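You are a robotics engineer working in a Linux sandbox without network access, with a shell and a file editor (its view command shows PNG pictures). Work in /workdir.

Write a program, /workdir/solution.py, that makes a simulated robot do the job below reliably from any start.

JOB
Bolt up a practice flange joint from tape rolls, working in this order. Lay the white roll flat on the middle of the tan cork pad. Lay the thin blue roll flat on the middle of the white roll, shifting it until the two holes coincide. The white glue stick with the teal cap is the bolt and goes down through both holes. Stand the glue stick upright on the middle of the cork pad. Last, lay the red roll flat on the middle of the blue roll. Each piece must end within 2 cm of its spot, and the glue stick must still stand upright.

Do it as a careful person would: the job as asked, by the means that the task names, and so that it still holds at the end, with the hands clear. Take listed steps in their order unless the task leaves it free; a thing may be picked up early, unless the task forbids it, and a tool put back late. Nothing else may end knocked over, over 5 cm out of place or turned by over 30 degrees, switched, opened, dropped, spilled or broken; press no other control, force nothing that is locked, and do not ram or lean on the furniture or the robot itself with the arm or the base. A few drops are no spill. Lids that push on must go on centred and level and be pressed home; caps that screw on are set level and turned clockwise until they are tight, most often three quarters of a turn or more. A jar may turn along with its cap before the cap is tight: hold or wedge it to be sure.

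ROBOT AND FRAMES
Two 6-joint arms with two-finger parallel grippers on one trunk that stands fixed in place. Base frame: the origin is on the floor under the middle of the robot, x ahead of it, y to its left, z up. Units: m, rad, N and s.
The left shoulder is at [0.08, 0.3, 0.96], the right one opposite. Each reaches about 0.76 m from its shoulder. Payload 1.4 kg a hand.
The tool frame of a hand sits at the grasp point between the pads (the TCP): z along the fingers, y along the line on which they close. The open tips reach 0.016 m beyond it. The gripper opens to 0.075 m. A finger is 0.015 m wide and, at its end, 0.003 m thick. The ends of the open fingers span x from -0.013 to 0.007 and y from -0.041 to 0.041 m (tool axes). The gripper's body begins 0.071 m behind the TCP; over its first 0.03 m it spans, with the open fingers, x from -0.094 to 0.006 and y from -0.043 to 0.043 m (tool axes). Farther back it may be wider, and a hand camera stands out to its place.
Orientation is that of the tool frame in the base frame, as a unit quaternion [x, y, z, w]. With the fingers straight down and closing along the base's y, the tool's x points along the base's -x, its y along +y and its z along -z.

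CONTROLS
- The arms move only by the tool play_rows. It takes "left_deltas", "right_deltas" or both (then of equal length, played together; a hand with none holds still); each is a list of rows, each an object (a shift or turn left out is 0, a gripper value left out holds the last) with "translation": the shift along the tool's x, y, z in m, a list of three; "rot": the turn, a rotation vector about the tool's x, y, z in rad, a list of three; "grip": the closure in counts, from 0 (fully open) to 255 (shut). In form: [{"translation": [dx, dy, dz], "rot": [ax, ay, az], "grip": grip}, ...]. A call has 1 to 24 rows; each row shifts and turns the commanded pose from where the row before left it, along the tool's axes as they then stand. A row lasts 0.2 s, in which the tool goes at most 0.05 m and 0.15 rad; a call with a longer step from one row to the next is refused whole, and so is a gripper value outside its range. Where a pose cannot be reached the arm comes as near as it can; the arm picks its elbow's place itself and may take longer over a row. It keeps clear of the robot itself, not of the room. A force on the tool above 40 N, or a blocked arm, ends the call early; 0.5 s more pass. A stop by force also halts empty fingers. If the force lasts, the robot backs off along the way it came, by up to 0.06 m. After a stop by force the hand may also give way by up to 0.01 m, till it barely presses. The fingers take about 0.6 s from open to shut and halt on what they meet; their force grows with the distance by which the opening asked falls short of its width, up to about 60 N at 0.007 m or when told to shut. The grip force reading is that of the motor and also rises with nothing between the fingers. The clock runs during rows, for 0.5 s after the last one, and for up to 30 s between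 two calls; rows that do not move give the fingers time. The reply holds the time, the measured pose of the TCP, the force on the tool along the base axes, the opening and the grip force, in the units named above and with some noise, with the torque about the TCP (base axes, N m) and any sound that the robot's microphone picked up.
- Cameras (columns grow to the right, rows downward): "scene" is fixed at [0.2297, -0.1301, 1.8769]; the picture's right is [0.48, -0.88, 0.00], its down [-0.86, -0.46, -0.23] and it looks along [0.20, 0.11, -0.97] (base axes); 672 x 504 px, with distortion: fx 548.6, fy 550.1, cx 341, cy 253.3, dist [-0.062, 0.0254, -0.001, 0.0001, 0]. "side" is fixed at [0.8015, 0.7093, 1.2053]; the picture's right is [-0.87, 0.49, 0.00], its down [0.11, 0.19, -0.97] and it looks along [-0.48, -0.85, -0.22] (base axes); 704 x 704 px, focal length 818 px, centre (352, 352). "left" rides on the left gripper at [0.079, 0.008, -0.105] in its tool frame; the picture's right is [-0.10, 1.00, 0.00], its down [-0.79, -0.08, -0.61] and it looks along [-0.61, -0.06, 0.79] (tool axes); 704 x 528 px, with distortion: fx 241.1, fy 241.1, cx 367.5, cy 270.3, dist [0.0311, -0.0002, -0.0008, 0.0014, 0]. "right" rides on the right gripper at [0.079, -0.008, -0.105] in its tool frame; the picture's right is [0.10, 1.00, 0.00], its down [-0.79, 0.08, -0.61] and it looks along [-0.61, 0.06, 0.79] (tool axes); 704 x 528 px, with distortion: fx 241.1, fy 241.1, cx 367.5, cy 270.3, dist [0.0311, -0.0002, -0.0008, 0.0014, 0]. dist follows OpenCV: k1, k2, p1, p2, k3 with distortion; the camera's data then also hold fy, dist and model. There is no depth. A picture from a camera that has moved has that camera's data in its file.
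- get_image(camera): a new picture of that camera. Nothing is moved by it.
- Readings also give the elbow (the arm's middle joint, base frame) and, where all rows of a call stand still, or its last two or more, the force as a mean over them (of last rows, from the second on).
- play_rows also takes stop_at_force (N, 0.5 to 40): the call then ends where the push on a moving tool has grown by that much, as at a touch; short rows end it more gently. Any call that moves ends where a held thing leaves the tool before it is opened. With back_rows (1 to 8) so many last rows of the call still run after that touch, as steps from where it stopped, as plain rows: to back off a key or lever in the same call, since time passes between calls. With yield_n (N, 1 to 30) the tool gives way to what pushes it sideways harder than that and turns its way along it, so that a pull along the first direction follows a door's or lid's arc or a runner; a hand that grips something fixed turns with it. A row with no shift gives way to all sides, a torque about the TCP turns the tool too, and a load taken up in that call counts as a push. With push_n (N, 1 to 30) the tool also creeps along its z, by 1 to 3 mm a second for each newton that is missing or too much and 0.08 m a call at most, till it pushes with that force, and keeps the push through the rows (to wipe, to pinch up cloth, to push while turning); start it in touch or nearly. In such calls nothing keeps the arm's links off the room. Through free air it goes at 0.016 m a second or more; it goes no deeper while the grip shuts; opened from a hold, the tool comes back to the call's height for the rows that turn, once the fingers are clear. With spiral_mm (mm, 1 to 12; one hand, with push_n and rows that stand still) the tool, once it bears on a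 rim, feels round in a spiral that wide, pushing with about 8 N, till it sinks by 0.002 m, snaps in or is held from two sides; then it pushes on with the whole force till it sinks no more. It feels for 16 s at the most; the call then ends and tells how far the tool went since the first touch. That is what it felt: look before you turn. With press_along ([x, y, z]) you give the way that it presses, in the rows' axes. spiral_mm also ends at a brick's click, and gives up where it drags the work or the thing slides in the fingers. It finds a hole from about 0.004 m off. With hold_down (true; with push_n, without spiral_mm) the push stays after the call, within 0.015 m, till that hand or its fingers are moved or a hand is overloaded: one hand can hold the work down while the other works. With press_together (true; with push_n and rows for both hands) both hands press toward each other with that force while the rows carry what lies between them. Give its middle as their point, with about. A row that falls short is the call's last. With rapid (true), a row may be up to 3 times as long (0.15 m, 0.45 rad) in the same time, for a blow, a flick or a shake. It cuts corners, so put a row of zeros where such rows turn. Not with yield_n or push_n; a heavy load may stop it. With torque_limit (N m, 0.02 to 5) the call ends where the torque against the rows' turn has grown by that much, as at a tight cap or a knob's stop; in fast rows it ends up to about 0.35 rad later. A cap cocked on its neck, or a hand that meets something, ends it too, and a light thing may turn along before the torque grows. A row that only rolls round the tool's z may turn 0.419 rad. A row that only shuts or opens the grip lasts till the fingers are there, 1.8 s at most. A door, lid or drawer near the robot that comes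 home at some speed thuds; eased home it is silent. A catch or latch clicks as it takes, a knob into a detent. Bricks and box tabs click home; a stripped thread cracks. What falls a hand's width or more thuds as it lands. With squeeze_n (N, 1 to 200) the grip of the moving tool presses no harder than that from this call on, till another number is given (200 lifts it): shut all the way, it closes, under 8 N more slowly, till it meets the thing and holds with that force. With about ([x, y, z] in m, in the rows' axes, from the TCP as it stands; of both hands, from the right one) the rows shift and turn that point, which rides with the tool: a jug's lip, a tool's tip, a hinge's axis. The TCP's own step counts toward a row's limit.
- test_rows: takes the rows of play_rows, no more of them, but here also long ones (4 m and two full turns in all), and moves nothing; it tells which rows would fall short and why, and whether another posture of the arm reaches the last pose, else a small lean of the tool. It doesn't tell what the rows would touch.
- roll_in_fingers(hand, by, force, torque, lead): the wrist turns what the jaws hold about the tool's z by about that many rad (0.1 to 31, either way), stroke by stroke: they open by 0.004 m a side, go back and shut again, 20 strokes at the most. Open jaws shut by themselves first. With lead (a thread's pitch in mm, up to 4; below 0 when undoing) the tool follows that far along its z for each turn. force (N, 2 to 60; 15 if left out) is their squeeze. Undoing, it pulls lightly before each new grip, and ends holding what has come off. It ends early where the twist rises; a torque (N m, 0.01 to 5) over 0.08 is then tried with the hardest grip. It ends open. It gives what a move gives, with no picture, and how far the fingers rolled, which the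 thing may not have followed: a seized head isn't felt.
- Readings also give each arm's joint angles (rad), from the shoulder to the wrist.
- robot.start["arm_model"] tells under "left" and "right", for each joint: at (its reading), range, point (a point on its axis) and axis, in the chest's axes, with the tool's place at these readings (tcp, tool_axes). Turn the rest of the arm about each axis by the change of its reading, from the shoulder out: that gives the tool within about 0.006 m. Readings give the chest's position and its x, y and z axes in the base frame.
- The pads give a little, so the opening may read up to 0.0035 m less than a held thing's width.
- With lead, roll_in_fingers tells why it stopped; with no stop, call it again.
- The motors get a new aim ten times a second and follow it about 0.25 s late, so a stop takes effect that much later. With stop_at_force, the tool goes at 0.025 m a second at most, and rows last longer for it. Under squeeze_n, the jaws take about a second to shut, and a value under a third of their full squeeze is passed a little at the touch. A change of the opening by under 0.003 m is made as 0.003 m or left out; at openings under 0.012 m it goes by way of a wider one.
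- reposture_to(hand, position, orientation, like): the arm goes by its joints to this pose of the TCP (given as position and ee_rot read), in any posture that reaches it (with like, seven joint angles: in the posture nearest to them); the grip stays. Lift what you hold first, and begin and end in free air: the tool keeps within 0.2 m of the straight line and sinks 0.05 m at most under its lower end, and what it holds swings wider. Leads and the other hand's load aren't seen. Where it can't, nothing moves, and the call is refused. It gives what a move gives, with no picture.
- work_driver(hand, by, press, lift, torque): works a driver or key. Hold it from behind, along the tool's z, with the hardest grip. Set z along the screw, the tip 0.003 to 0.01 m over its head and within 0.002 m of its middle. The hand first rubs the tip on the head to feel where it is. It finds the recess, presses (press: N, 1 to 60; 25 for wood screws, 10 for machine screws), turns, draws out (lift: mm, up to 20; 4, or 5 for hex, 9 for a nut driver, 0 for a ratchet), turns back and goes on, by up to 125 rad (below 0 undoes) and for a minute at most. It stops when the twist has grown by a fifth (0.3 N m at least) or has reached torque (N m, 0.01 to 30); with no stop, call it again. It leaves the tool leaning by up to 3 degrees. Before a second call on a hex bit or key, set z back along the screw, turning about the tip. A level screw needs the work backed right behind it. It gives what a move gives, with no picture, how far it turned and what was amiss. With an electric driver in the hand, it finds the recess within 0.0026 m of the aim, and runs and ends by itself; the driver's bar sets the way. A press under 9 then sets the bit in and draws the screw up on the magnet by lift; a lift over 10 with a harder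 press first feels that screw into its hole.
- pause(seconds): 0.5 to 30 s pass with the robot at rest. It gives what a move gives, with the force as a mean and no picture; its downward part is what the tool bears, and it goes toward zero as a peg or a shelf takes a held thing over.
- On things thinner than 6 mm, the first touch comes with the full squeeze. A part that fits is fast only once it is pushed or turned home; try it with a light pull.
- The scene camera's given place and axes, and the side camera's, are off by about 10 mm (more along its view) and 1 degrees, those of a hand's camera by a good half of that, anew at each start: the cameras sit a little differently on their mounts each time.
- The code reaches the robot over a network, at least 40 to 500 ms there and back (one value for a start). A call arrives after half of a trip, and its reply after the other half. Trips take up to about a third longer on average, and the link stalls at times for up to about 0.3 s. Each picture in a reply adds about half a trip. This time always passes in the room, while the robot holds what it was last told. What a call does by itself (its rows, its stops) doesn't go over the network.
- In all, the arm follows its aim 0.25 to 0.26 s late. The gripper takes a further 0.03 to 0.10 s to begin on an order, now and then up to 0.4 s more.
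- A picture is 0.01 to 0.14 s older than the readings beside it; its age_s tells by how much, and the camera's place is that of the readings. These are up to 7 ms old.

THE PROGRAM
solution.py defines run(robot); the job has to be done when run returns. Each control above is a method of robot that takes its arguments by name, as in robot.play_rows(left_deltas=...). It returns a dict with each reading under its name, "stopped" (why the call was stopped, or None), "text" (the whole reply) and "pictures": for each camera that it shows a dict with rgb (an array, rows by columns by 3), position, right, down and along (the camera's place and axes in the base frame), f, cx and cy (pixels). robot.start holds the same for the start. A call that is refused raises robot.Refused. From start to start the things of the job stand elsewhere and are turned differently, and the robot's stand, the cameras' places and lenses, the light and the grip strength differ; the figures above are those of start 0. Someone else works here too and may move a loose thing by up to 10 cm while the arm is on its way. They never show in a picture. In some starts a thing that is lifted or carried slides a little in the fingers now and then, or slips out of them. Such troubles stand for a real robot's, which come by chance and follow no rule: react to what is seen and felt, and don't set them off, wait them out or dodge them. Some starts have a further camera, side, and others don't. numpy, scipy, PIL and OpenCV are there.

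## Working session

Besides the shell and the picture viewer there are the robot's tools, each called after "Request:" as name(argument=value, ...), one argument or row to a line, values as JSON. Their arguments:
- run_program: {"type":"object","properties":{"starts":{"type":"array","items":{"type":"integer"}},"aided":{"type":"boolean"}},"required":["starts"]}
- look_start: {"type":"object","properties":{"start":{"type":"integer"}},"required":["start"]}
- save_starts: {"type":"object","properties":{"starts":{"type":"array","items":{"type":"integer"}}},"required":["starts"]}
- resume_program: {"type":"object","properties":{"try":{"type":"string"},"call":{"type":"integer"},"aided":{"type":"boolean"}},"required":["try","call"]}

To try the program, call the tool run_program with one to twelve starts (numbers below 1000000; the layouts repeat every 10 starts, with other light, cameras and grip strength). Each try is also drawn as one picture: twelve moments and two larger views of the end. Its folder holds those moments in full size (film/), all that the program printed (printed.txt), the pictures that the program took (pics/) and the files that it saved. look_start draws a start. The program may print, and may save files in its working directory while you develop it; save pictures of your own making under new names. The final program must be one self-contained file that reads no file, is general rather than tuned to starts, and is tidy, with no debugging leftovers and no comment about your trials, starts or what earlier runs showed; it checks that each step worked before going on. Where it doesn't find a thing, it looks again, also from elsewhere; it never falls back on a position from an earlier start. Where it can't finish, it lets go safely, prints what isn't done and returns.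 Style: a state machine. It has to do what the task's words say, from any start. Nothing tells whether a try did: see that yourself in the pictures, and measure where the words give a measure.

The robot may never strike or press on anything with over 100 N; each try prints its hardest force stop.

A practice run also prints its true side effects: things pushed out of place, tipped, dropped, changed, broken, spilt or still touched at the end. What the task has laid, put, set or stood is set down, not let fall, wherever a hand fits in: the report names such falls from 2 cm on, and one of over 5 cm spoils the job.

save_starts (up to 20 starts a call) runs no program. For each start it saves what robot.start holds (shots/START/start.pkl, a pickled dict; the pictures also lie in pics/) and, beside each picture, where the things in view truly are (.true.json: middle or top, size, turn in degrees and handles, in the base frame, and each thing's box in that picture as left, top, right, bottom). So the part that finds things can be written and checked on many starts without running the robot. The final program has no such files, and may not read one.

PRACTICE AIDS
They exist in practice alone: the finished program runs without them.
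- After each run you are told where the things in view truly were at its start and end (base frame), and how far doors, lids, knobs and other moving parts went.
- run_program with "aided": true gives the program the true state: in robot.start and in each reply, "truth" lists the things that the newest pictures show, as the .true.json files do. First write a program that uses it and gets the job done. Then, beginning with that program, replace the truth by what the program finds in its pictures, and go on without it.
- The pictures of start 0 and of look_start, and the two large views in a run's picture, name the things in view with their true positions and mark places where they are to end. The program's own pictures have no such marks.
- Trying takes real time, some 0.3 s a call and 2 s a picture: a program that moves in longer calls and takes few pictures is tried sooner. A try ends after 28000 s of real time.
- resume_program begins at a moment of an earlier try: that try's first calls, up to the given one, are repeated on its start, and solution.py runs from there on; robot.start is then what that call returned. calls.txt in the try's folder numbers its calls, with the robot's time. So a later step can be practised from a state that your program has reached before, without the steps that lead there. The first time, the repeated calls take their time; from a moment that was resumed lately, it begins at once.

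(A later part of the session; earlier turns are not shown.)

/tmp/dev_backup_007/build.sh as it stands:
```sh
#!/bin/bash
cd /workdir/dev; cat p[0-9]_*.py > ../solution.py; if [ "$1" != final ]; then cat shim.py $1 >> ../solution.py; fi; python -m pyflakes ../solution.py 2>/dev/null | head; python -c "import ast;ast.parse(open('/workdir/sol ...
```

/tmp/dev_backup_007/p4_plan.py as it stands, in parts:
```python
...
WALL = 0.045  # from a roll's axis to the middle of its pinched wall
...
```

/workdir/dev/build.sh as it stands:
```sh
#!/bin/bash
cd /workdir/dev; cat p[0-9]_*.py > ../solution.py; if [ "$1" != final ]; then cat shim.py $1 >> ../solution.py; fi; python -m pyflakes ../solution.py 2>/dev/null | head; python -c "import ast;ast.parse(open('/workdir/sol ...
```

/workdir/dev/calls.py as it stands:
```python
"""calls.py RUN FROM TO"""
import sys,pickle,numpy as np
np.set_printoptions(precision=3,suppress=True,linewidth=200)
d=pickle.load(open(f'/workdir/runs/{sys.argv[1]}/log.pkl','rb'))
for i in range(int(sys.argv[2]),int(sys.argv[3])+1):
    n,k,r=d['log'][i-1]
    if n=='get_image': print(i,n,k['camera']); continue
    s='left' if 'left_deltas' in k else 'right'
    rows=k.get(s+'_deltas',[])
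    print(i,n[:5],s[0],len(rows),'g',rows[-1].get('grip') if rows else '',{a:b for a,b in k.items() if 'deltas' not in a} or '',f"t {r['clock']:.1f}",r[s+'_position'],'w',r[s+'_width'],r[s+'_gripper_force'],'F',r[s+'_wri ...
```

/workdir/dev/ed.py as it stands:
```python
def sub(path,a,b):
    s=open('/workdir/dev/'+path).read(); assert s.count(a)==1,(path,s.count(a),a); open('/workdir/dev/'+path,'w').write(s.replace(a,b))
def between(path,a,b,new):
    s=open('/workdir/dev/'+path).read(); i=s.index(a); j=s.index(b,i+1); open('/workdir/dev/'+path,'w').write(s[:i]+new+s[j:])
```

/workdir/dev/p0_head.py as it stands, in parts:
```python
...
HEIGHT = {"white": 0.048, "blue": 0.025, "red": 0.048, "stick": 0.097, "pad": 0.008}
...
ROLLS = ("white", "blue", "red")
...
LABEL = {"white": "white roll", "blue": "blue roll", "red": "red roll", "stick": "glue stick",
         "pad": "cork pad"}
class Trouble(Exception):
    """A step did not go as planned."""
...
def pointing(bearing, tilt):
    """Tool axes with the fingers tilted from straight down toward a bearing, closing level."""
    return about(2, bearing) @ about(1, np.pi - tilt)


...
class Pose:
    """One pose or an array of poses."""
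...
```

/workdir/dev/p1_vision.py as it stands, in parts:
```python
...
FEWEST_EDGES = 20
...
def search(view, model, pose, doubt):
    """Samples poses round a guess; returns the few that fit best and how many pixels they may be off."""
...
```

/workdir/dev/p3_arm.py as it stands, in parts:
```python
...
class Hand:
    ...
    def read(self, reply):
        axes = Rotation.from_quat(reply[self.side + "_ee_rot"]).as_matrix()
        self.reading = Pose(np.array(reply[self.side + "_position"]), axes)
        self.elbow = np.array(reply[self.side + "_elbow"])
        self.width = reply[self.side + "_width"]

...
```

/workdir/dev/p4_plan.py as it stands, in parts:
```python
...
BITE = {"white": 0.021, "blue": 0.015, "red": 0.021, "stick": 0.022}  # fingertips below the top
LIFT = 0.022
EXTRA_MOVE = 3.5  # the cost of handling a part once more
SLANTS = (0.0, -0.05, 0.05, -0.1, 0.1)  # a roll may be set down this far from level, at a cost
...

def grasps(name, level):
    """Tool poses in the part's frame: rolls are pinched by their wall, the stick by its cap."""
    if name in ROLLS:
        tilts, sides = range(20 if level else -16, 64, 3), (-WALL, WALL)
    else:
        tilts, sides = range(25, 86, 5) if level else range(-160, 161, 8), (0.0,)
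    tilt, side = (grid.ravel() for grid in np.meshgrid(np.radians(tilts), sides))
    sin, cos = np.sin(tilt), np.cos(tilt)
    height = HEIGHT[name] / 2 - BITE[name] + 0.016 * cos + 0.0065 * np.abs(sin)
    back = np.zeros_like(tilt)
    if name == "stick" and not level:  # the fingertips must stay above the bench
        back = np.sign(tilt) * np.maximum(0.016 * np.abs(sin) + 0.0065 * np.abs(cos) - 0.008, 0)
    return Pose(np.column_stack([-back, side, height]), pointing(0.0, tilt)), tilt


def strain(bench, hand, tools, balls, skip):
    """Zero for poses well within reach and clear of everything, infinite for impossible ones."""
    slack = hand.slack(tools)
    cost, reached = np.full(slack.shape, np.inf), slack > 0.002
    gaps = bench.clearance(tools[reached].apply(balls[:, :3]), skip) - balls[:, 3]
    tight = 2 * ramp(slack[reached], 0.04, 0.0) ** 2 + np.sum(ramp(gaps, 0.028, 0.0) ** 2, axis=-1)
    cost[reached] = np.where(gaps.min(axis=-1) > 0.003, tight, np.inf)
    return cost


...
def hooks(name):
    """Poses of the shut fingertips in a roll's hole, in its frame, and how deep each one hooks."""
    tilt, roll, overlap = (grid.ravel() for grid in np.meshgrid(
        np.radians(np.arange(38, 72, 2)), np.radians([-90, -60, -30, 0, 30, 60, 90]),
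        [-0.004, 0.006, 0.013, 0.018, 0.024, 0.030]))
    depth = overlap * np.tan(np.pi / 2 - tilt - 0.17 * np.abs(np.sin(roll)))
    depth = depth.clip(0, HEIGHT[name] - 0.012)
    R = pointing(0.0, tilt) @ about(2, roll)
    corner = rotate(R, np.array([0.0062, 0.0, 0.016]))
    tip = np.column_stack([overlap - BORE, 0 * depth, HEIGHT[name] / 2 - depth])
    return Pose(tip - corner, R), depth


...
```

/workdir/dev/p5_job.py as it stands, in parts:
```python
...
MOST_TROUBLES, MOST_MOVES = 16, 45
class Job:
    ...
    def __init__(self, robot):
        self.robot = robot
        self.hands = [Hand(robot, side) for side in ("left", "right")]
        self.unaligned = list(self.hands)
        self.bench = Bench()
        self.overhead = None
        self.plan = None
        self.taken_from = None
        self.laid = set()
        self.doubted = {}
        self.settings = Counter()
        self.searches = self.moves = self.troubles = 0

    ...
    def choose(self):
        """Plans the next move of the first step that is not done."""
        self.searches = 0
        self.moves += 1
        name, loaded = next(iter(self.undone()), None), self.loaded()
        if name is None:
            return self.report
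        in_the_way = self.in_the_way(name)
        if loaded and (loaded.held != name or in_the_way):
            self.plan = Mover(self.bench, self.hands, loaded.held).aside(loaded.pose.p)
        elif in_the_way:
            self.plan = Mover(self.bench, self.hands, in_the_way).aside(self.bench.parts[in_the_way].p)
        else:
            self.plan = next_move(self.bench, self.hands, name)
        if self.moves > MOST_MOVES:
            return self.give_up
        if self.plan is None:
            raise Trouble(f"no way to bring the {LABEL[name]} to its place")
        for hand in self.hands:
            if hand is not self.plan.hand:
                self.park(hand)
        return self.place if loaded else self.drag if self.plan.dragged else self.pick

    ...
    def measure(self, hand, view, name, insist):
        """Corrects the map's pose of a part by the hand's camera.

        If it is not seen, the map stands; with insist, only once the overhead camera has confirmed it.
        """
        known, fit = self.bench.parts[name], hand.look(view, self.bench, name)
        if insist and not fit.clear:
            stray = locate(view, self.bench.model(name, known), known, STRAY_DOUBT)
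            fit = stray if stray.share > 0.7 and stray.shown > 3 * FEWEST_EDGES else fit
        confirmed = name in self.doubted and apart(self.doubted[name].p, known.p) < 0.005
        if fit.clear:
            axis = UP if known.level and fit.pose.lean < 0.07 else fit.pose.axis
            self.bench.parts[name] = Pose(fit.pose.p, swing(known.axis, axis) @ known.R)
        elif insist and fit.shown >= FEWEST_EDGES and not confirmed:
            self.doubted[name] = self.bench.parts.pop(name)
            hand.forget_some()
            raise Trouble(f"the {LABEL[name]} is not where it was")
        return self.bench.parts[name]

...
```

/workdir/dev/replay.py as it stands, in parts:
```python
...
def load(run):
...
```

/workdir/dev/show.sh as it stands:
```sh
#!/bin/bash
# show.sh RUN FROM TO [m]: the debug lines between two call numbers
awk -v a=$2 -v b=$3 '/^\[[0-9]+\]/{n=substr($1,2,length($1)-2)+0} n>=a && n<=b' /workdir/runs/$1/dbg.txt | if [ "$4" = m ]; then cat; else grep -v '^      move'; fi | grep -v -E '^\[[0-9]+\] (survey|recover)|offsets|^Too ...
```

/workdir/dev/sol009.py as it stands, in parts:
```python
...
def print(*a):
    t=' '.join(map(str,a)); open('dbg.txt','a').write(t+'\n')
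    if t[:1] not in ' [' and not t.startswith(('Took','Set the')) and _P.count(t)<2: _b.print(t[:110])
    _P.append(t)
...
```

```bash
cd /workdir/dev; for s in 23 27; do echo == $s; grep -B7 -A16 '!! call' ../runs/012_start$s/dbg.txt | grep -v '      move' | cut -c1-200; done; ./show.sh 012_start23 156 200 | head -50
```

```text
== 23
    ov held blue 0.98/57 s1 [7 6 2] [ 2.2 -2.1 -0. ] w 0.0179
Took the blue roll with the right hand.
    offsets [([-28, 28, 8], [-0.7, -4.7, 3.2])] cpu 2
[95] survey
    ov26 map {'red': [789, -284, 924], 'pad': [620, -88, 904], 'white': [625, -86, 932], 'stick': [525, 24, 948]} miss {'white': 5.4}
[96] place blue right cost 1.49 tilt 54 off 14 roll -0 slack 36 goal [625 -86 971]
    !! call 97 stopped in row 4 (right hand): the held thing left the tool; the commanded pose is now the measured one []
Trouble: the right arm stopped: stopped in row 4 (right hand): the held thing left the tool; the commanded pose is now the measured one.
[97] recover
The blue roll has slipped out of the fingers.
[100] survey
    ov27 map {'red': [789, -284, 924], 'pad': [620, -88, 904], 'white': [625, -86, 932], 'stick': [525, 25, 948], 'blue': [569, 112, 912]} miss {'white': 5.5}
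[102] pick blue right cost 5.12 tilt 53 off 11 roll 0 slack 16 goal [625 -86 968]
    ov28 T blue 0.89/123 s0 [0 0 0] | stick 0.71/61 s0 | red 0.00/0 s0 ** do [2 0 1] [-0.  -0.  -0.1]
    ov29 stick 0.63/68 s1 | T blue 0.88/119 s0 [0 0 0] | red 0.00/0 s0 ** do [-1  0  0] [-0.   0.  -0.3]
    ov30 T blue 0.95/68 s0 [0 1 0] | stick 0.60/33 s0 | red 0.00/0 s0 ** do [ 0 -1  0] [ 0.  -0.   0.1]
    ov held blue 0.98/56 s0 [4 4 2] [ 0.6 -0.8  0. ] w 0.0187
Took the blue roll with the right hand.
--
    ov held red 0.84/61 s1 [-2  4  0] [ 6.7 -3.3 -0. ] w 0.0199
Took the red roll with the right hand.
    offsets [([-32, 16, 10], [-3.0, -3.9, 0.9])] cpu 2
[233] survey
    ov63 map {'pad': [620, -88, 904], 'white': [625, -85, 932], 'blue': [627, -87, 968], 'stick': [625, -89, 956]} miss {'white': 5.7, 'blue': 3.4, 'stick': 5.8}
[234] place red right cost 3.15 tilt 59 off 16 roll -5 slack 35 goal [ 627  -87 1010]
    !! call 235 stopped in row 7 (right hand): the held thing left the tool; the commanded pose is now the measured one []
Trouble: the right arm stopped: stopped in row 7 (right hand): the held thing left the tool; the commanded pose is now the measured one.
[235] recover
The red roll has slipped out of the fingers.
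[238] survey
    ov64 map {'pad': [620, -88, 904], 'white': [625, -85, 932], 'blue': [628, -87, 968], 'stick': [625, -89, 956], 'red': [687, -223, 924]} miss {'white': 5.7, 'blue': 3.6, 'stick': 5.8}
[240] pick red right cost 3.47 tilt 59 off 26 roll 0 slack 28 goal [ 628  -87 1005]
    ov65 T red 0.89/86 s0 [0 1 0] | white 0.97/78 s1 | blue 0.89/60 s0 do [2 1 0] [ 0.2 -0.9 -0.2]
    ov66 T red 0.94/93 s0 [0 0 0] | white 0.98/75 s0 | blue 0.98/58 s0 do [ 0  0 -1] [ 0.1  0.  -0. ]
    ov67 T red 0.80/69 s0 [0 0 0] | white 0.78/67 s0 | pad 0.77/49 s0 do [0 0 0] [0.  0.1 0.1]
    ov held red 0.98/63 s2 [ 7  4 -1] [ 5.  -7.1 -0. ] w 0.0187
Took the red roll with the right hand.
    offsets [([-30, 18, 10], [-2.6, -4.7, 0.8])] cpu 2
== 27
    ov held red 0.80/60 s0 [-3  4 -1] [ 0.8 -0.1 -0. ] w 0.0186
Took the red roll with the right hand.
    offsets [([-1, -9, 3], [-2.4, -2.2, 2.4])] cpu 2
[147] survey
    ov37 map {'pad': [563, -26, 904], 'white': [562, -26, 932], 'blue': [566, -26, 969], 'stick': [566, -26, 956]} miss {'white': 0.7, 'blue': 4.1, 'stick': 3.4}
[148] place red right cost 0.49 tilt 59 off -4 roll -1 slack 70 goal [ 566  -26 1005]
    !! call 149 stopped in row 6 (right hand): the held thing left the tool; the commanded pose is now the measured one []
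Trouble: the right arm stopped: stopped in row 6 (right hand): the held thing left the tool; the commanded pose is now the measured one.
[149] recover
The red roll has slipped out of the fingers.
[152] survey
    ov38 map {'pad': [563, -26, 904], 'white': [562, -26, 932], 'blue': [566, -26, 969], 'stick': [566, -27, 956], 'red': [694, -137, 924]} miss {'white': 0.7, 'blue': 4.1, 'stick': 2.9}
[154] pick red right cost 1.54 tilt 59 off 26 roll 0 slack 39 goal [ 566  -26 1005]
    ov39 T red 0.94/99 s0 [1 0 0] | white 0.95/44 s0 | blue 0.94/46 s0 do [0 0 1] [ 0.1 -0.6 -0.1]
    ov40 T red 0.94/90 s0 [0 0 0] | blue 0.92/48 s0 | white 0.90/47 s0 do [0 0 0] [ 0.  -0.  -0.1]
    ov41 T red 0.78/69 s0 [0 0 0] | white 0.97/43 s0 | blue 0.83/31 s0 do [ 0  0 -1] [ 0.2  0.  -0. ]
    ov held red 0.75/58 s0 [-2  3 -1] [ 0.6 -0.1 -0. ] w 0.0198
Took the red roll with the right hand.
    offsets [([-1, -9, 3], [-2.1, -2.7, 2.2])] cpu 2
[156] place stick right cost 5.62 tilt 51 off -2 roll -4 slack 103 goal [ 520 -100  949]
    ov43 held stick 0.81/72 s3 [-10  -7  -1] [-6.8 10.5 -0.1] w 0.0234
    ov44 red 0.93/100 s1 | white 0.83/51 s0 | blue 0.87/50 s0 do [ 1  2 -1] [0.5 0.3 0.4]
    ov held stick 0.85/71 s0 [0 0 0] [-1.   0.2  0. ] w 0.0234
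    ov45 white 0.84/59 s0 | pad 0.93/51 s0 | red 0.89/85 s1 do [-1  0  1] [-0.1 -0.2 -0.2]
    ov held stick 0.84/72 s0 [1 0 0] [ 0.3  0.7 -0. ] w 0.0234
    ov46 white 0.86/60 s0 | pad 0.93/52 s0 | blue 0.96/50 s0 do [0 0 1] [-0.1 -0.1  0. ]
      touch 1 calls at [2 1 2] hold [39  0 19] lean 1.1
    ov47 map {'red': [789, -284, 924], 'pad': [620, -88, 904], 'white': [625, -85, 932], 'blue': [628, -87, 969], 'stick': [524, -100, 948]} miss {'white': 5.7, 'blue': 3.7}
[169] pick stick right cost 2.09 tilt 65 off 1 roll -0 slack 158 goal [620 -88 956]
    ov48 T stick 0.87/83 s0 [0 0 0] | white 0.83/58 s0 | blue 0.88/56 s0 do [ 0 -1 -1] [-0.3 -0.3 -0.4]
    ov49 T stick 0.89/86 s0 [0 0 0] | white 0.84/59 s0 | blue 0.89/56 s0 do [0 0 0] [ 0.  -0.1 -0. ]
    ov50 T stick 0.84/86 s0 [0 0 0] | white 0.88/68 s0 | pad 0.90/54 s0 do [0 1 0] [0.1 0.  0.1]
    ov held stick 0.86/74 s2 [ 1  1 -9] [ 0.8 -2.1  0. ] w 0.0234
    ov51 map {'red': [789, -284, 924], 'pad': [620, -88, 904], 'white': [625, -85, 932], 'blue': [628, -87, 969]} miss {'white': 5.7, 'blue': 3.8}
[181] place stick right cost 1.34 tilt 63 off 3 roll 0 slack 56 goal [620 -88 956]
    ov held stick 0.91/73 s0 [0 0 0] [-0.1  0.1  0. ] w 0.0234
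    ov52 T blue 0.95/65 s0 [0 0 0] | red 0.97/61 s0 | white 0.15/14 s0 ** do [ 2 -4  0] [-0.   0.3 -0.1]
    ov held stick 0.91/73 s0 [0 0 0] [ 0.1  0.  -0. ] w 0.0234
    ov53 T blue 0.89/72 s0 [ 0 -1  0] | red 0.98/64 s0 | white 0.14/11 s0 ** do [0 1 0] [0.1 0.1 0.1]
    ov held stick 0.89/22 s0 [0 1 0] [ 1.7 -1.  -0. ] w 0.0234
    ov54 T blue 0.97/62 s0 [0 0 0] | white 0.77/49 s0 | pad 0.93/29 s0 do [-1  0  0] [-0.  0.  0.]
      touch 1 calls at [3 1 1] hold [42  0 22] lean 1.0
    ov55 map {'red': [789, -284, 924], 'pad': [620, -88, 904], 'white': [625, -85, 932], 'blue': [628, -87, 968], 'stick': [625, -89, 956]} miss {'white': 5.7, 'blue': 3.7, 'stick': 4.8}
[198] drag red right cost 18.97 tilt 70 off -12 roll 28 slack 3 goal [ 672 -258  924]
    ov56 T red 0.92/90 s0 [1 0 0] | pad 0.00/0 s0 ** | white 0.00/0 s0 ** do [-6 -3 -1] [-0.8  2.1 -0.2]
    ov57 T red 0.89/80 s1 [0 1 0] | pad 0.00/0 s0 ** | white 0.00/0 s0 ** do [ 0 -2  0] [-0.1  0.1 -0.1]
    ov58 T red 0.83/76 s1 [ 1 -1  0] | pad 0.00/0 s0 ** | white 0.00/0 s0 ** do [-1  2 -1] [-0.1 -0.1 -0.6]
Drew the red roll nearer.
```

View /workdir/runs/012_start23/film.png

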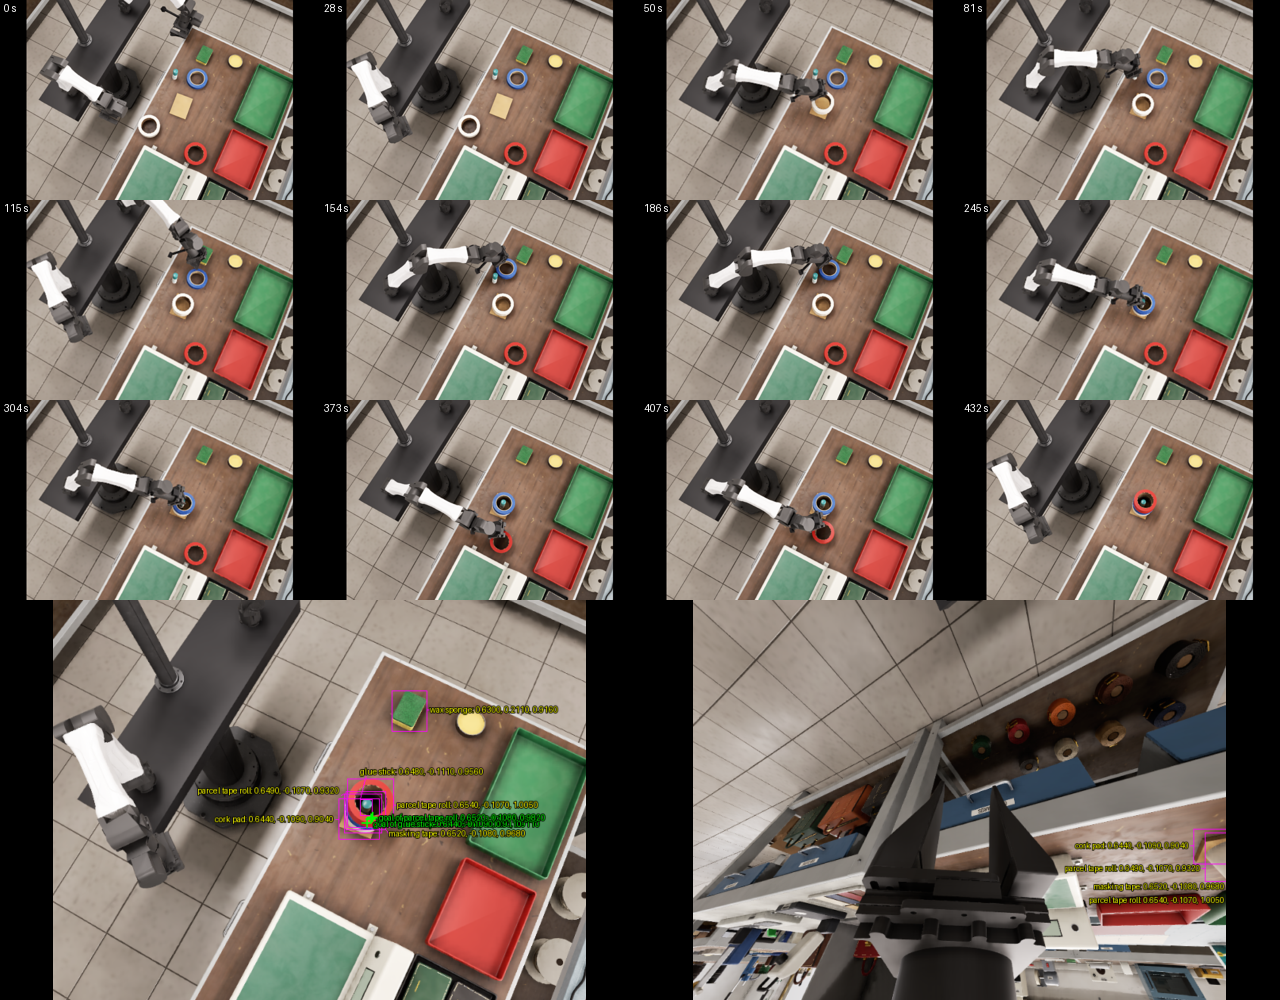

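```bash
cd /workdir/dev; cat > t_grips.py <<'E'
import sys,re,glob,pickle,numpy as np
for run in sys.argv[1:]:
    try: L=open(f'{run}/dbg.txt').read().split('\n'); d=pickle.load(open(f'{run}/log.pkl','rb'))['log']
    except Exception as e: continue
    for i,l in enumerate(L):
        m=re.match(r'\[(\d+)\] pick (\w+) (\w+) cost \S+ tilt (\d+) off (\S+) roll (\S+) slack (\S+)',l)
        if not m or m[2]=='stick': continue
        c=int(m[1]); s=m[3]; j=c
        while j<len(d) and not (d[j][1].get('squeeze_n') and d[j][2][s+'_width']>.005): j+=1
        nxt=[int(x[1]) for x in (re.match(r'\[(\d+)\]',k) for k in L[i+1:]) if x]
        if j>=len(d) or (nxt and j>nxt[0]): continue
        W=[]; slip=''
        for n,k,r in d[j:]:
            if n=='play_rows' and s+'_deltas' in k:
                if k[s+'_deltas'][0]['grip']<255: break
                if r['stopped']: slip='SLIP'; break
                W.append(round(r[s+'_width']*1e3,1))
        held=[re.search(r'\[.*\] \[.*\]',k)[0] for k in L[i:i+22] if ' held '+m[2] in k][:2]
        print(run[-11:],m[2],s[0],'tilt',m[4],'off',m[5],'sl',m[7],'F',d[j][2][s+'_gripper_force'],'W',W[:3],W[-1],slip,' '.join(re.sub(r'\s+',' ',h) for h in held))
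E
python3 t_grips.py ../runs/01[12]_* | sort -k2,2 -k5,5n | cut -c1-190
```

```text
012_start25 blue l tilt 38 off -1 sl 67 F 54.8 W [16.4, 16.4, 16.4] 16.4  [ 5 -2 0] [ 0.4 -0.9 -0. ] [0 0 0] [0. 0.1 0. ]
012_start30 blue l tilt 47 off 13 sl 45 F 59.9 W [18.1, 18.1, 18.1] 18.1  [ 3 -1 0] [ 0.1 -0.3 -0. ] [0 0 0] [-0. -0.3 -0. ]
/011_start7 blue l tilt 50 off -30 sl 38 F 52.6 W [18.5, 18.5, 18.5] 18.5  [ 7 -4 0] [-0.1 -0.7 0. ] [0 0 0] [ 0.1 -0.2 -0. ]
/011_start8 blue l tilt 50 off -2 sl 116 F 50.4 W [18.8, 18.8, 18.8] 18.8  [ 5 -3 0] [-0.1 0.5 -0. ] [0 0 0] [-0.1 -0.1 0. ]
011_start17 blue l tilt 50 off -25 sl 34 F 53.1 W [19.1, 19.1, 19.1] 19.1  [4 0 1] [-0.1 -0.3 0. ] [0 0 0] [ 0. -0.2 -0. ]
012_start27 blue l tilt 50 off -26 sl 42 F 53.2 W [19.0, 19.0, 18.6] 18.6  [ 5 -2 0] [ 0.1 -0.4 -0. ] [ 1 0 -1] [-1.7 -3. -0. ]
012_start28 blue r tilt 50 off 12 sl 38 F 50.6 W [16.6, 16.6, 16.6] 16.6  [5 4 1] [ 0.8 -0.2 -0. ] [0 0 0] [ 0.1 -0.1 -0. ]
/011_start3 blue r tilt 53 off 4 sl 23 F 53.4 W [19.4, 19.0, 19.0] 19.0  [5 2 1] [ 1.1 -1.6 -0. ] [ 1 0 -1] [0.5 0.3 0. ]
/011_start9 blue l tilt 53 off 35 sl 55 F 56.7 W [17.5, 17.5, 17.5] 17.3  [3 3 1] [-0. -0.4 -0. ] [0 0 0] [ 0. -0.1 0. ]
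011_start13 blue r tilt 53 off 4 sl 24 F 54.4 W [18.7, 18.7, 18.7] 18.7  [5 3 0] [ 0.4 -0.7 -0. ] [0 0 0] [-0.1 0. -0. ]
011_start19 blue l tilt 53 off 34 sl 53 F 57.1 W [16.6, 16.6, 16.6] 16.6  [6 1 1] [ 0. -0.7 0. ] [0 0 0] [0.1 0.2 0. ]
012_start22 blue r tilt 53 off 12 sl 37 F 58.3 W [17.6, 17.6, 17.6] 17.6  [4 4 1] [ 0.3 -0.2 -0. ] [0 0 0] [0.1 0.3 0. ]
012_start23 blue r tilt 53 off 11 sl 16 F 53.7 W [18.7, 18.7, 18.7] 18.7  [4 4 2] [ 0.6 -0.8 0. ] [0 0 0] [ 0.2 -0. -0. ]
012_start23 blue r tilt 53 off 9 sl 37 F 53.7 W [18.3, 17.9, 17.9] 17.9 SLIP [7 6 2] [ 2.2 -2.1 -0. ]
012_start24 blue l tilt 53 off -4 sl 61 F 53.1 W [18.3, 18.3, 18.3] 18.3  [ 7 -1 1] [-0.2 -0.3 0. ] [0 0 0] [ 0.1 0.1 -0. ]
012_start26 blue l tilt 53 off 19 sl 37 F 59.3 W [17.7, 17.7, 17.7] 17.7  [ 6 -3 1] [-0. -0.3 -0. ] [0 0 0] [-0.3 -0.1 0. ]
012_start29 blue l tilt 53 off 35 sl 57 F 57.0 W [18.3, 18.3, 18.3] 18.3  [ 1 -2 1] [-0.5 -0.4 -0. ] [0 0 0] [ 0.1 -0. 0. ]
012_start31 blue l tilt 53 off 26 sl 41 F 51.0 W [19.3, 19.3, 19.3] 19.0  [5 2 1] [ 0.2 -0.3 -0. ] [0 0 0] [-0. -0. 0.]
012_start32 blue r tilt 53 off 12 sl 42 F 57.9 W [17.4, 17.4, 17.4] 17.4  [2 2 0] [ 0.1 -0. 0. ] [0 0 0] [0. 0.1 0. ]
012_start33 blue r tilt 53 off 4 sl 21 F 54.0 W [18.5, 18.5, 18.5] 18.5  [8 5 0] [ 0.5 -0.8 -0. ] [0 0 0] [-0.1 -0.1 -0. ]
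012_start30 red r tilt 38 off 0 sl 75 F 60.4 W [18.6, 18.6, 18.6] 18.6  [4 1 0] [-0.2 -0.3 0. ] [-1 -1 0] [-0.1 0. 0. ]
012_start25 red r tilt 50 off 7 sl 48 F 55.0 W [21.7, 21.7, 21.7] 21.7  [2 2 0] [-0. -0.1 -0. ] [ 0 0 -1] [-0.3 0.5 -0. ]
012_start26 red r tilt 53 off 17 sl 37 F 58.5 W [22.0, 22.0, 22.0] 22.0  [1 3 1] [ 0. -0.2 -0. ] [0 0 0] [-0.1 0.5 0. ]
/011_start7 red r tilt 56 off -9 sl 43 F 53.0 W [20.8, 20.5, 20.5] 17.0  [-4 -4 0] [-0.2 -0.1 0. ] [ 9 4 -3] [ 0.1 -10.9 -0. ]
/011_start8 red r tilt 56 off 15 sl 33 F 51.1 W [22.1, 22.1, 22.1] 21.8  [-1 1 -1] [ 1.1 -0.2 -0. ] [0 0 0] [ 0.5 0. -0. ]
012_start22 red r tilt 56 off 13 sl 36 F 58.0 W [17.6, 17.6, 17.5] 17.5  [0 3 1] [ 0.2 -0.3 0. ] [ 0 0 -1] [-0.1 0.5 0. ]
012_start32 red r tilt 56 off -14 sl 41 F 57.5 W [22.5, 22.5, 22.5] 22.2  [ 2 -2 0] [0.1 0.5 0. ] [0 0 0] [-0.2 0.5 -0. ]
/011_start3 red r tilt 59 off 14 sl 44 F 53.6 W [18.6, 16.7, 16.7] 16.3  [6 2 0] [ 4.6 -4.6 -0.1] [ 1 0 -1] [-0.1 0.2 0. ]
/011_start9 red r tilt 59 off -15 sl 34 F 56.8 W [23.0, 23.0, 23.0] 22.9  [ 1 -1 1] [-0.4 -0.6 -0. ] [0 0 0] [ 0.1 -0.1 -0. ]
011_start13 red r tilt 59 off 13 sl 29 F 53.8 W [19.1, 18.5, 18.5] 15.2  [ 0 2 -1] [ 1. -0.4 0. ] [ 6 4 -2] [ 6.6 -4.3 0. ]
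011_start13 red r tilt 59 off 15 sl 43 F 54.0 W [21.5, 20.2, 19.4] 17.0  [ 1 1 -4] [ 6.6 -2.8 -0.1] [3 2 1] [ 0. -4.1 -0.3]
011_start17 red r tilt 59 off -9 sl 26 F 52.9 W [21.1, 18.4, 18.2] 18.0  [ 6 0 -1] [-0.7 -9.2 0.1] [0 0 1] [ 0.3 -0.7 -0. ]
011_start19 red r tilt 59 off -15 sl 35 F 56.9 W [23.0, 23.0, 23.0] 23.0  [-2 -2 -1] [-0.6 0.8 -0. ] [0 0 1] [ 0.6 -0.9 -0. ]
012_start23 red r tilt 59 off 15 sl 18 F 53.9 W [21.8, 20.3, 19.9] 19.9 SLIP [-2 4 0] [ 6.7 -3.3 -0. ]
012_start23 red r tilt 59 off 26 sl 28 F 54.1 W [21.5, 18.7, 18.7] 18.7  [ 7 4 -1] [ 5. -7.1 -0. ] [0 0 0] [0.2 0. 0. ]
012_start24 red r tilt 59 off -11 sl 40 F 53.3 W [22.8, 22.8, 22.8] 22.8  [ 1 -1 0] [-0.1 0.1 -0. ] [0 0 0] [ 0. 0.4 -0. ]
012_start27 red r tilt 59 off 18 sl 32 F 52.6 W [19.0, 18.6, 18.6] 18.6 SLIP [-3 4 -1] [ 0.8 -0.1 -0. ]
012_start27 red r tilt 59 off 26 sl 39 F 53.4 W [20.1, 20.1, 19.8] 19.8  [-2 3 -1] [ 0.6 -0.1 -0. ] [0 0 0] [ 0.3 -0. 0. ]
012_start28 red r tilt 59 off 14 sl 40 F 50.8 W [23.9, 23.9, 23.8] 23.6  [-6 0 1] [ 0.7 -1.3 -0. ] [ 0 0 -1] [ 0.5 -0. -0. ]
012_start31 red r tilt 59 off 15 sl 10 F 51.1 W [24.9, 22.1, 22.1] 21.6  [ 4 4 -1] [ 2.9 -6.1 -0. ] [ 0 0 -1] [-0.3 0.6 0. ]
012_start33 red r tilt 59 off 18 sl 41 F 53.5 W [22.1, 21.7, 21.7] 20.9  [ 0 2 -1] [ 2.1 -1. -0. ] [ 1 2 -2] [ 3.5 -0.2 0.1]
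012_start26 white r tilt 35 off -2 sl 97 F 59.1 W [20.9, 20.9, 20.9] 20.9  [3 1 1] [-0.1 0.1 0. ] [0 0 0] [-0. -0. 0.]
012_start30 white r tilt 35 off -0 sl 190 F 59.1 W [15.4, 15.4, 15.1] 15.1  [3 2 1] [-0.2 -0.3 0. ] [ 2 1 -3] [ 1.5 -2.7 -0. ]
/011_start8 white r tilt 41 off 1 sl 115 F 50.7 W [15.2, 15.2, 15.2] 15.2  [0 3 1] [-0.6 -0.3 -0. ] [0 0 0] [ 0. 0.2 -0. ]
012_start28 white r tilt 41 off -16 sl 55 F 50.8 W [20.2, 20.2, 20.2] 20.2  [ 3 1 -1] [-0.3 -0.1 0. ] [0 0 0] [0.1 0. 0. ]
012_start25 white r tilt 44 off -1 sl 96 F 54.9 W [15.7, 15.7, 15.7] 15.6  [-2 4 0] [-0. -0.3 -0. ] [0 0 0] [ 0.4 -0.2 -0. ]
012_start27 white r tilt 44 off 2 sl 137 F 52.4 W [16.0, 16.0, 15.6] 15.2  [0 2 1] [-0.4 -0.5 0. ] [ 1 2 -1] [ 3.1 -1.3 -0. ]
/011_start7 white r tilt 47 off -2 sl 146 F 53.1 W [16.0, 16.0, 16.0] 15.2  [1 4 0] [ 0.1 -0.1 -0. ] [ 2 1 -1] [ 2.5 -3.6 0. ]
011_start17 white r tilt 47 off -2 sl 145 F 53.6 W [16.7, 16.6, 16.6] 16.4  [0 5 1] [ 0.6 -0.4 -0. ] [0 0 0] [ 0.4 -0.2 0. ]
012_start22 white r tilt 47 off 2 sl 125 F 58.1 W [21.8, 21.8, 21.8] 21.8  [2 2 1] [0.1 0. 0. ] [0 0 0] [ 0.1 -0. -0. ]
012_start32 white r tilt 47 off 2 sl 132 F 58.8 W [21.3, 21.3, 21.3] 21.3  [1 3 0] [-0.1 -0.4 0. ] [0 0 0] [-0.6 0.6 0. ]
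012_start31 white r tilt 50 off 2 sl 147 F 51.2 W [20.7, 20.2, 20.2] 19.9  [ 0 2 -1] [ 2.8 -0.5 -0. ] [0 0 0] [ 0.4 -0.1 0. ]
/011_start3 white r tilt 53 off -2 sl 160 F 53.7 W [22.4, 22.4, 22.4] 22.4  [ 1 1 -1] [0.1 0.3 0. ] [0 0 0] [ 0.1 -0. -0. ]
/011_start9 white r tilt 53 off 2 sl 129 F 56.6 W [20.9, 20.7, 20.7] 20.5  [ 0 -2 0] [-0.8 -1.7 -0. ] [0 0 0] [-0.4 -0.3 0. ]
011_start13 white r tilt 53 off 5 sl 121 F 54.5 W [22.4, 22.4] 22.4 SLIP [0 0 0] [-0.4 -0.1 0. ]
011_start13 white r tilt 53 off 9 sl 113 F 53.8 W [22.9, 22.9, 22.9] 22.9  [0 0 0] [-0.4 -0.1 0. ] [0 0 0] [ 0. -0.1 -0. ]
011_start19 white r tilt 53 off 2 sl 130 F 57.3 W [21.1, 21.1, 21.1] 20.8  [-1 -4 1] [-0.5 -0.5 -0. ] [0 0 0] [-0.2 -0.2 0. ]
012_start23 white r tilt 53 off -1 sl 164 F 54.5 W [23.0, 23.0, 23.0] 22.2  [1 4 1] [-0.4 -0.1 0. ] [0 0 0] [-0.1 -0. 0. ]
012_start24 white r tilt 53 off 2 sl 87 F 53.0 W [19.5, 18.9, 18.9] 18.6  [-1 2 -2] [ 3.2 -1.2 -0. ] [0 0 0] [ 0.2 0.1 -0. ]
012_start33 white r tilt 53 off -2 sl 159 F 54.4 W [23.0, 23.0, 23.0] 22.9  [1 0 0] [-0. -0.1 0. ] [0 0 0] [-0. -0. -0.]
012_start29 white r tilt 56 off 7 sl 136 F 57.3 W [19.5, 18.6, 18.3] 18.3  [ 2 -1 0] [-2.2 -3.2 0. ] [0 0 1] [-0.1 -0.9 -0. ]
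```

```bash
cd /workdir/dev; python3 calls.py 012_start23 90 98 | cut -c1-250; echo; python3 calls.py 012_start23 226 237| cut -c1-250; echo;  python3 calls.py 012_start27 141 150| cut -c1-250; python3 - <<'E'
import pickle
d=pickle.load(open('/workdir/runs/012_start27/log.pkl','rb'))['log']; print(d[148][2]['text'])
E
```

```text
90 get_image right
91 play_ r 1 g 105  t 149.7 [0.5422, 0.1083, 0.917] w 0.0433 0.1 F [-10.3, -8.3, -1.6] q [0.892 1.005 0.372]  
92 play_ r 1 g 255 {'squeeze_n': 200} t 150.9 [0.5433, 0.1094, 0.9185] w 0.0183 53.7 F [-2.7, -2.6, 0.7] q [0.892 1.005 0.363]  
93 play_ r 4 g 255  t 152.4 [0.5369, 0.1043, 0.9264] w 0.0179 54.4 F [6.8, 3.6, -1.1] q [0.888 0.951 0.466]  
94 play_ r 2 g 255  t 153.4 [0.5408, 0.1078, 0.9389] w 0.0179 54.2 F [1.7, 2.5, -2.4] q [0.88  0.942 0.447]  
95 get_image right
96 get_image scene
97 play_ r 24 g 255  t 156.8 [0.5675, 0.1127, 0.9821] w 0.0 41.9 F [-0.9, -0.1, -0.6] q [0.836 0.965 0.293] stopped in row 4 (right hand): the held thing left the tool; 
98 pause r 0 g  {'seconds': 1.0} t 158.4 [0.5675, 0.1126, 0.9821] w 0.0 41.5 F [0.1, 1.1, 0.1] q [0.836 0.965 0.293]  

226 play_ r 1 g 105  t 365.6 [0.7192, -0.2403, 0.9278] w 0.0445 0.3 F [-5.3, -0.6, -0.6] q [1.002 0.822 0.367]  
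227 play_ r 1 g 105  t 366.4 [0.7191, -0.2409, 0.9282] w 0.0445 0.0 F [-3.2, 0.8, -1.8] q [1.004 0.815 0.372]  
228 play_ r 1 g 255 {'squeeze_n': 200} t 367.9 [0.7198, -0.241, 0.9332] w 0.0218 53.9 F [-2.8, -0.4, -1.7] q [1.005 0.794 0.389]  
229 play_ r 2 g 255  t 369.0 [0.7166, -0.2412, 0.9429] w 0.0203 54.2 F [-16.0, 0.1, -3.6] q [1.031 0.684 0.504]  
230 play_ r 2 g 255  t 370.0 [0.7182, -0.2401, 0.9446] w 0.0199 54.1 F [-1.2, -0.3, -3.1] q [1.018 0.714 0.471]  
231 play_ r 2 g 255  t 371.1 [0.7215, -0.2405, 0.9597] w 0.0199 54.2 F [-5.5, 0.0, -3.2] q [1.005 0.702 0.464]  
232 play_ r 3 g 255  t 372.3 [0.7186, -0.2412, 0.9512] w 0.0199 54.5 F [-10.7, 0.5, -3.9] q [1.007 0.714 0.469]  
233 get_image right
234 get_image scene
235 play_ r 24 g 255  t 376.9 [0.682, -0.2239, 1.0026] w 0.0 40.5 F [0.0, -0.6, 0.4] q [0.651 1.281 0.066] stopped in row 7 (right hand): the held thing left the tool; 
236 pause r 0 g  {'seconds': 1.0} t 378.5 [0.682, -0.2239, 1.0027] w 0.0 40.7 F [1.7, -0.3, 0.3] q [0.651 1.281 0.066]  
237 play_ r 1 g 204  t 380.0 [0.682, -0.2237, 1.0027] w 0.0148 0.1 F [0.5, 0.7, 0.1] q [0.651 1.281 0.066]  

141 get_image right
142 play_ r 1 g 255 {'squeeze_n': 200} t 247.3 [0.6892, -0.1016, 0.9399] w 0.019 52.6 F [-7.5, -1.0, 0.6] q [0.935 0.93  0.276]  
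143 play_ r 2 g 255  t 248.5 [0.6856, -0.1038, 0.9441] w 0.0186 52.4 F [-11.3, -2.2, -3.1] q [0.965 0.824 0.405]  
144 play_ r 3 g 255  t 249.9 [0.6872, -0.1039, 0.9477] w 0.0186 53.2 F [9.5, 2.3, -0.9] q [0.953 0.845 0.374]  
145 play_ r 2 g 255  t 251.2 [0.6889, -0.1021, 0.9705] w 0.0186 53.5 F [14.0, 2.9, 1.8] q [0.93  0.822 0.384]  
146 play_ r 3 g 255  t 252.6 [0.6892, -0.1042, 0.9624] w 0.0186 53.0 F [7.1, 2.3, 2.2] q [0.932 0.848 0.363]  
147 get_image right
148 get_image scene
149 play_ r 20 g 255  t 257.4 [0.6434, -0.1003, 1.0042] w 0.0 39.3 F [-0.4, -0.3, 0.1] q [0.761 0.963 0.469] stopped in row 6 (right hand): the held thing left the tool; 
150 pause r 0 g  {'seconds': 1.0} t 259.2 [0.6434, -0.1003, 1.0043] w 0.0 40.0 F [0.0, 0.8, -0.3] q [0.761 0.963 0.469]  
clock: 257.4
left_position: [0.2621, 0.444, 0.9989]
left_ee_rot: [-0.295, 0.948, -0.013, 0.122]
left_wrist_force: [0.2, -0.7, 0.3]
left_torque: [0.0, 0.01, -0.01]
left_width: 0.0433
left_gripper_force: 0.1
left_joint angles: [-0.684, -0.124, 0.0, 1.854, 1.194, 1.456, -0.068]
left_elbow: [0.05, 0.2921, 1.222]
right_position: [0.6434, -0.1003, 1.0042]
right_ee_rot: [-0.258, 0.837, 0.202, 0.439]
right_wrist_force: [-0.4, -0.3, 0.1]
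right_torque: [0.03, 0.0, 0.04]
right_width: 0.0
right_gripper_force: 39.3
right_joint angles: [0.229, 0.761, 0.0, 0.963, 0.469, 1.152, -0.152]
right_elbow: [0.2569, -0.254, 1.1511]
right joints allow a turn about the tool's z of: [2.269, -1.92]
chest position: [0.0001, 0.0001, 0.9598]
chest axes: [[1.0, 0.0, 0.0], [0.0, 1.0, 0.0], [0.0, 0.0, 1.0]]
stopped in row 6 (right hand): the held thing left the tool; the commanded pose is now the measured one
```

```bash
cd /workdir/dev; python3 - <<'E'
from ed import *
between('p4_plan.py','def grasps(name, level):','def strain','''def grasps(name, level):
    """Tool poses in the part's frame, and their tilts: rolls are pinched by their wall, the stick by its cap."""
    if name in ROLLS:
        tilts, sides = range(20 if level else -16, 64, 3), (-WALL, WALL)
    else:
        tilts, sides = range(25, 86, 5) if level else range(-160, 161, 8), (0.0,)
    tilt, side = (grid.ravel() for grid in np.meshgrid(np.radians(tilts), sides))
    sin, cos, tan = np.sin(tilt), np.cos(tilt), np.tan(tilt)
    bite, back = BITE[name], np.zeros_like(tilt)
    if name in ROLLS:  # a short stretch of the curved wall, centred on the fingers, does not wedge out of them
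        bite = np.minimum(bite, STRETCH_OF_WALL / np.maximum(tan, 0.1))
        back = 0.016 * sin + 0.001 * cos - bite * tan / 2
    elif not level:  # the fingertips must stay above the bench
        back = np.sign(tilt) * np.maximum(0.016 * np.abs(sin) + 0.0065 * np.abs(cos) - 0.008, 0)
    height = HEIGHT[name] / 2 - bite + 0.016 * cos + 0.0065 * np.abs(sin)
    return Pose(np.column_stack([-back, side, height]), pointing(0.0, tilt)), tilt


''')
sub('p4_plan.py','STRETCH_OF_WALL / np','WALL_SPAN / np')
sub('p4_plan.py','LIFT = 0.022\n','WALL_SPAN = 0.023  # how much of a roll\'s rim a tilted finger may cover\nLIFT = 0.022\n')
sub('p4_plan.py','''np.radians(np.arange(38, 72, 2)), np.radians([-90, -60, -30, 0, 30, 60, 90]),
        [-0.004, 0.006''','''np.radians(np.arange(38, 82, 2)), np.radians([-90, -60, -30, 0, 30, 60, 90]),
        [-0.009, -0.004, 0.006''')
sub('p3_arm.py','''        if fit.clear:
            self.hold =''','''        if fit.clear and fit.shown > 2 * FEWEST_EDGES:
            self.hold =''')
sub('p5_job.py','''        if self.moves > MOST_MOVES:
            return self.give_up
        if self.plan is None:
            raise Trouble(f"no way to bring the {LABEL[name]} to its place")
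''','''        self.dead_ends = 0 if self.plan else self.dead_ends + 1
        if self.moves > MOST_MOVES or self.dead_ends > 2:
            return self.give_up
        if self.plan is None:
            raise Trouble(f"no way to bring the {LABEL[name]} to its place")
''')
sub('p5_job.py','self.searches = self.moves = self.troubles = 0','self.searches = self.dead_ends = self.moves = self.troubles = 0')
E
export OMP_NUM_THREADS=1; (python3 t_plan.py 0 1 2 3 4 > /tmp/f1.txt & python3 t_plan.py 5 6 7 8 9 > /tmp/f2.txt; wait); cat /tmp/f1.txt /tmp/f2.txt
```

```text
0 white direct r cost 0.00 tilt 35 off -2 roll 0 slack 185 goal [ 0.471 -0.044] 0.4
0 blue direct l cost 0.95 tilt 44 off -13 roll 0 slack 44 goal [ 0.471 -0.044] 0.3
0 stick direct l cost 1.12 tilt 50 off 1 roll 0 slack 163 goal [ 0.471 -0.044] 0.1
0 red direct r cost 0.50 tilt 38 off 2 roll 0 slack 77 goal [ 0.471 -0.044] 0.3
1 white direct r cost 0.23 tilt 53 off 2 roll 0 slack 150 goal [0.586 0.012] 0.2
1 blue direct l cost 1.94 tilt 50 off 27 roll 0 slack 37 goal [0.586 0.012] 0.3
1 stick direct l cost 1.69 tilt 60 off 2 roll 0 slack 180 goal [0.586 0.012] 0.1
1 red direct r cost 3.28 tilt 62 off 10 roll 0 slack 16 goal [0.586 0.012] 0.4
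2 white direct r cost 0.06 tilt 44 off 2 roll 0 slack 129 goal [ 0.571 -0.055] 0.2
2 blue direct r cost 1.33 tilt 50 off 11 roll 0 slack 43 goal [ 0.571 -0.055] 0.2
2 stick direct l cost 2.01 tilt 65 off -2 roll 0 slack 170 goal [ 0.571 -0.055] 0.0
2 red drag r cost 8.51 tilt 58 off -12 roll 58 slack 23 goal [ 0.679 -0.174] 0.9
2 red direct r cost 0.57 tilt 53 off -13 roll 0 slack 46 goal [ 0.571 -0.055] 0.2
3 white direct r cost 0.26 tilt 53 off -2 roll 0 slack 171 goal [ 0.644 -0.109] 0.2
3 blue drag l cost 10.42 tilt 46 off -0 roll 0 slack 41 goal [0.579 0.095] 1.7
3 blue direct r cost 2.51 tilt 53 off -1 roll 0 slack 29 goal [ 0.644 -0.109] 0.2
3 stick direct r cost 1.92 tilt 65 off 1 roll 0 slack 118 goal [ 0.644 -0.109] 0.0
3 red drag r cost 13.22 tilt 58 off -25 roll 58 slack 4 goal [ 0.742 -0.269] 0.4
3 red direct r cost 1.55 tilt 62 off 14 roll 0 slack 31 goal [ 0.644 -0.109] 0.1
4 white direct r cost 0.35 tilt 56 off 2 roll 0 slack 136 goal [0.602 0.008] 0.2
4 blue direct l cost 1.63 tilt 50 off -3 roll 0 slack 52 goal [0.602 0.008] 0.2
4 stick direct l cost 1.92 tilt 65 off 2 roll 0 slack 181 goal [0.602 0.008] 0.0
4 red direct r cost 3.41 tilt 62 off 12 roll 0 slack 16 goal [0.602 0.008] 0.1
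5 white direct r cost 0.10 tilt 47 off 2 roll 0 slack 126 goal [0.529 0.033] 0.4
5 blue direct l cost 0.88 tilt 38 off -1 roll 0 slack 74 goal [0.529 0.033] 0.3
5 stick direct l cost 1.16 tilt 50 off 2 roll 0 slack 125 goal [0.529 0.033] 0.0
5 red drag r cost 8.49 tilt 58 off -24 roll 58 slack 25 goal [ 0.668 -0.117] 0.8
5 red direct r cost 0.61 tilt 53 off -13 roll 0 slack 43 goal [0.529 0.033] 0.2
6 white direct r cost 0.00 tilt 35 off -2 roll 0 slack 103 goal [ 0.446 -0.092] 0.4
6 blue direct l cost 1.77 tilt 53 off -13 roll 0 slack 42 goal [ 0.446 -0.092] 0.4
6 stick direct l cost 1.28 tilt 55 off 0 roll 0 slack 180 goal [ 0.446 -0.092] 0.1
6 red direct r cost 0.57 tilt 53 off 12 roll 0 slack 45 goal [ 0.446 -0.092] 0.3
7 white direct r cost 0.10 tilt 47 off -2 roll 0 slack 153 goal [ 0.561 -0.018] 0.4
7 blue direct l cost 1.93 tilt 53 off -26 roll 0 slack 38 goal [ 0.561 -0.018] 0.3
7 stick direct l cost 1.59 tilt 60 off -2 roll 0 slack 184 goal [ 0.561 -0.018] 0.1
7 red drag r cost 11.58 tilt 64 off 12 roll -64 slack 3 goal [ 0.695 -0.16 ] 0.9
7 red direct r cost 0.70 tilt 56 off -14 roll 0 slack 40 goal [ 0.561 -0.018] 0.3
8 white direct r cost 0.02 tilt 38 off 0 roll 0 slack 106 goal [ 0.543 -0.063] 0.2
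8 blue direct r cost 1.32 tilt 50 off 12 roll 0 slack 44 goal [ 0.543 -0.063] 0.3
8 stick direct l cost 1.82 tilt 60 off 2 roll 0 slack 64 goal [ 0.543 -0.063] 0.0
8 red direct r cost 0.84 tilt 59 off 19 roll 0 slack 44 goal [ 0.543 -0.063] 0.2
9 white direct r cost 0.36 tilt 56 off -2 roll 0 slack 142 goal [ 0.62  -0.024] 0.2
9 blue direct l cost 3.43 tilt 53 off -28 roll 0 slack 72 goal [ 0.62  -0.024] 0.1
9 stick direct l cost 2.53 tilt 70 off -1 roll 0 slack 182 goal [ 0.62  -0.024] 0.0
9 red drag r cost 13.26 tilt 66 off -0 roll -66 slack 3 goal [ 0.714 -0.192] 0.6
9 red direct r cost 1.16 tilt 62 off 7 roll 0 slack 48 goal [ 0.62  -0.024] 0.1
```

```bash
cd /workdir/dev; ./build.sh
```

```text
(no output)
```

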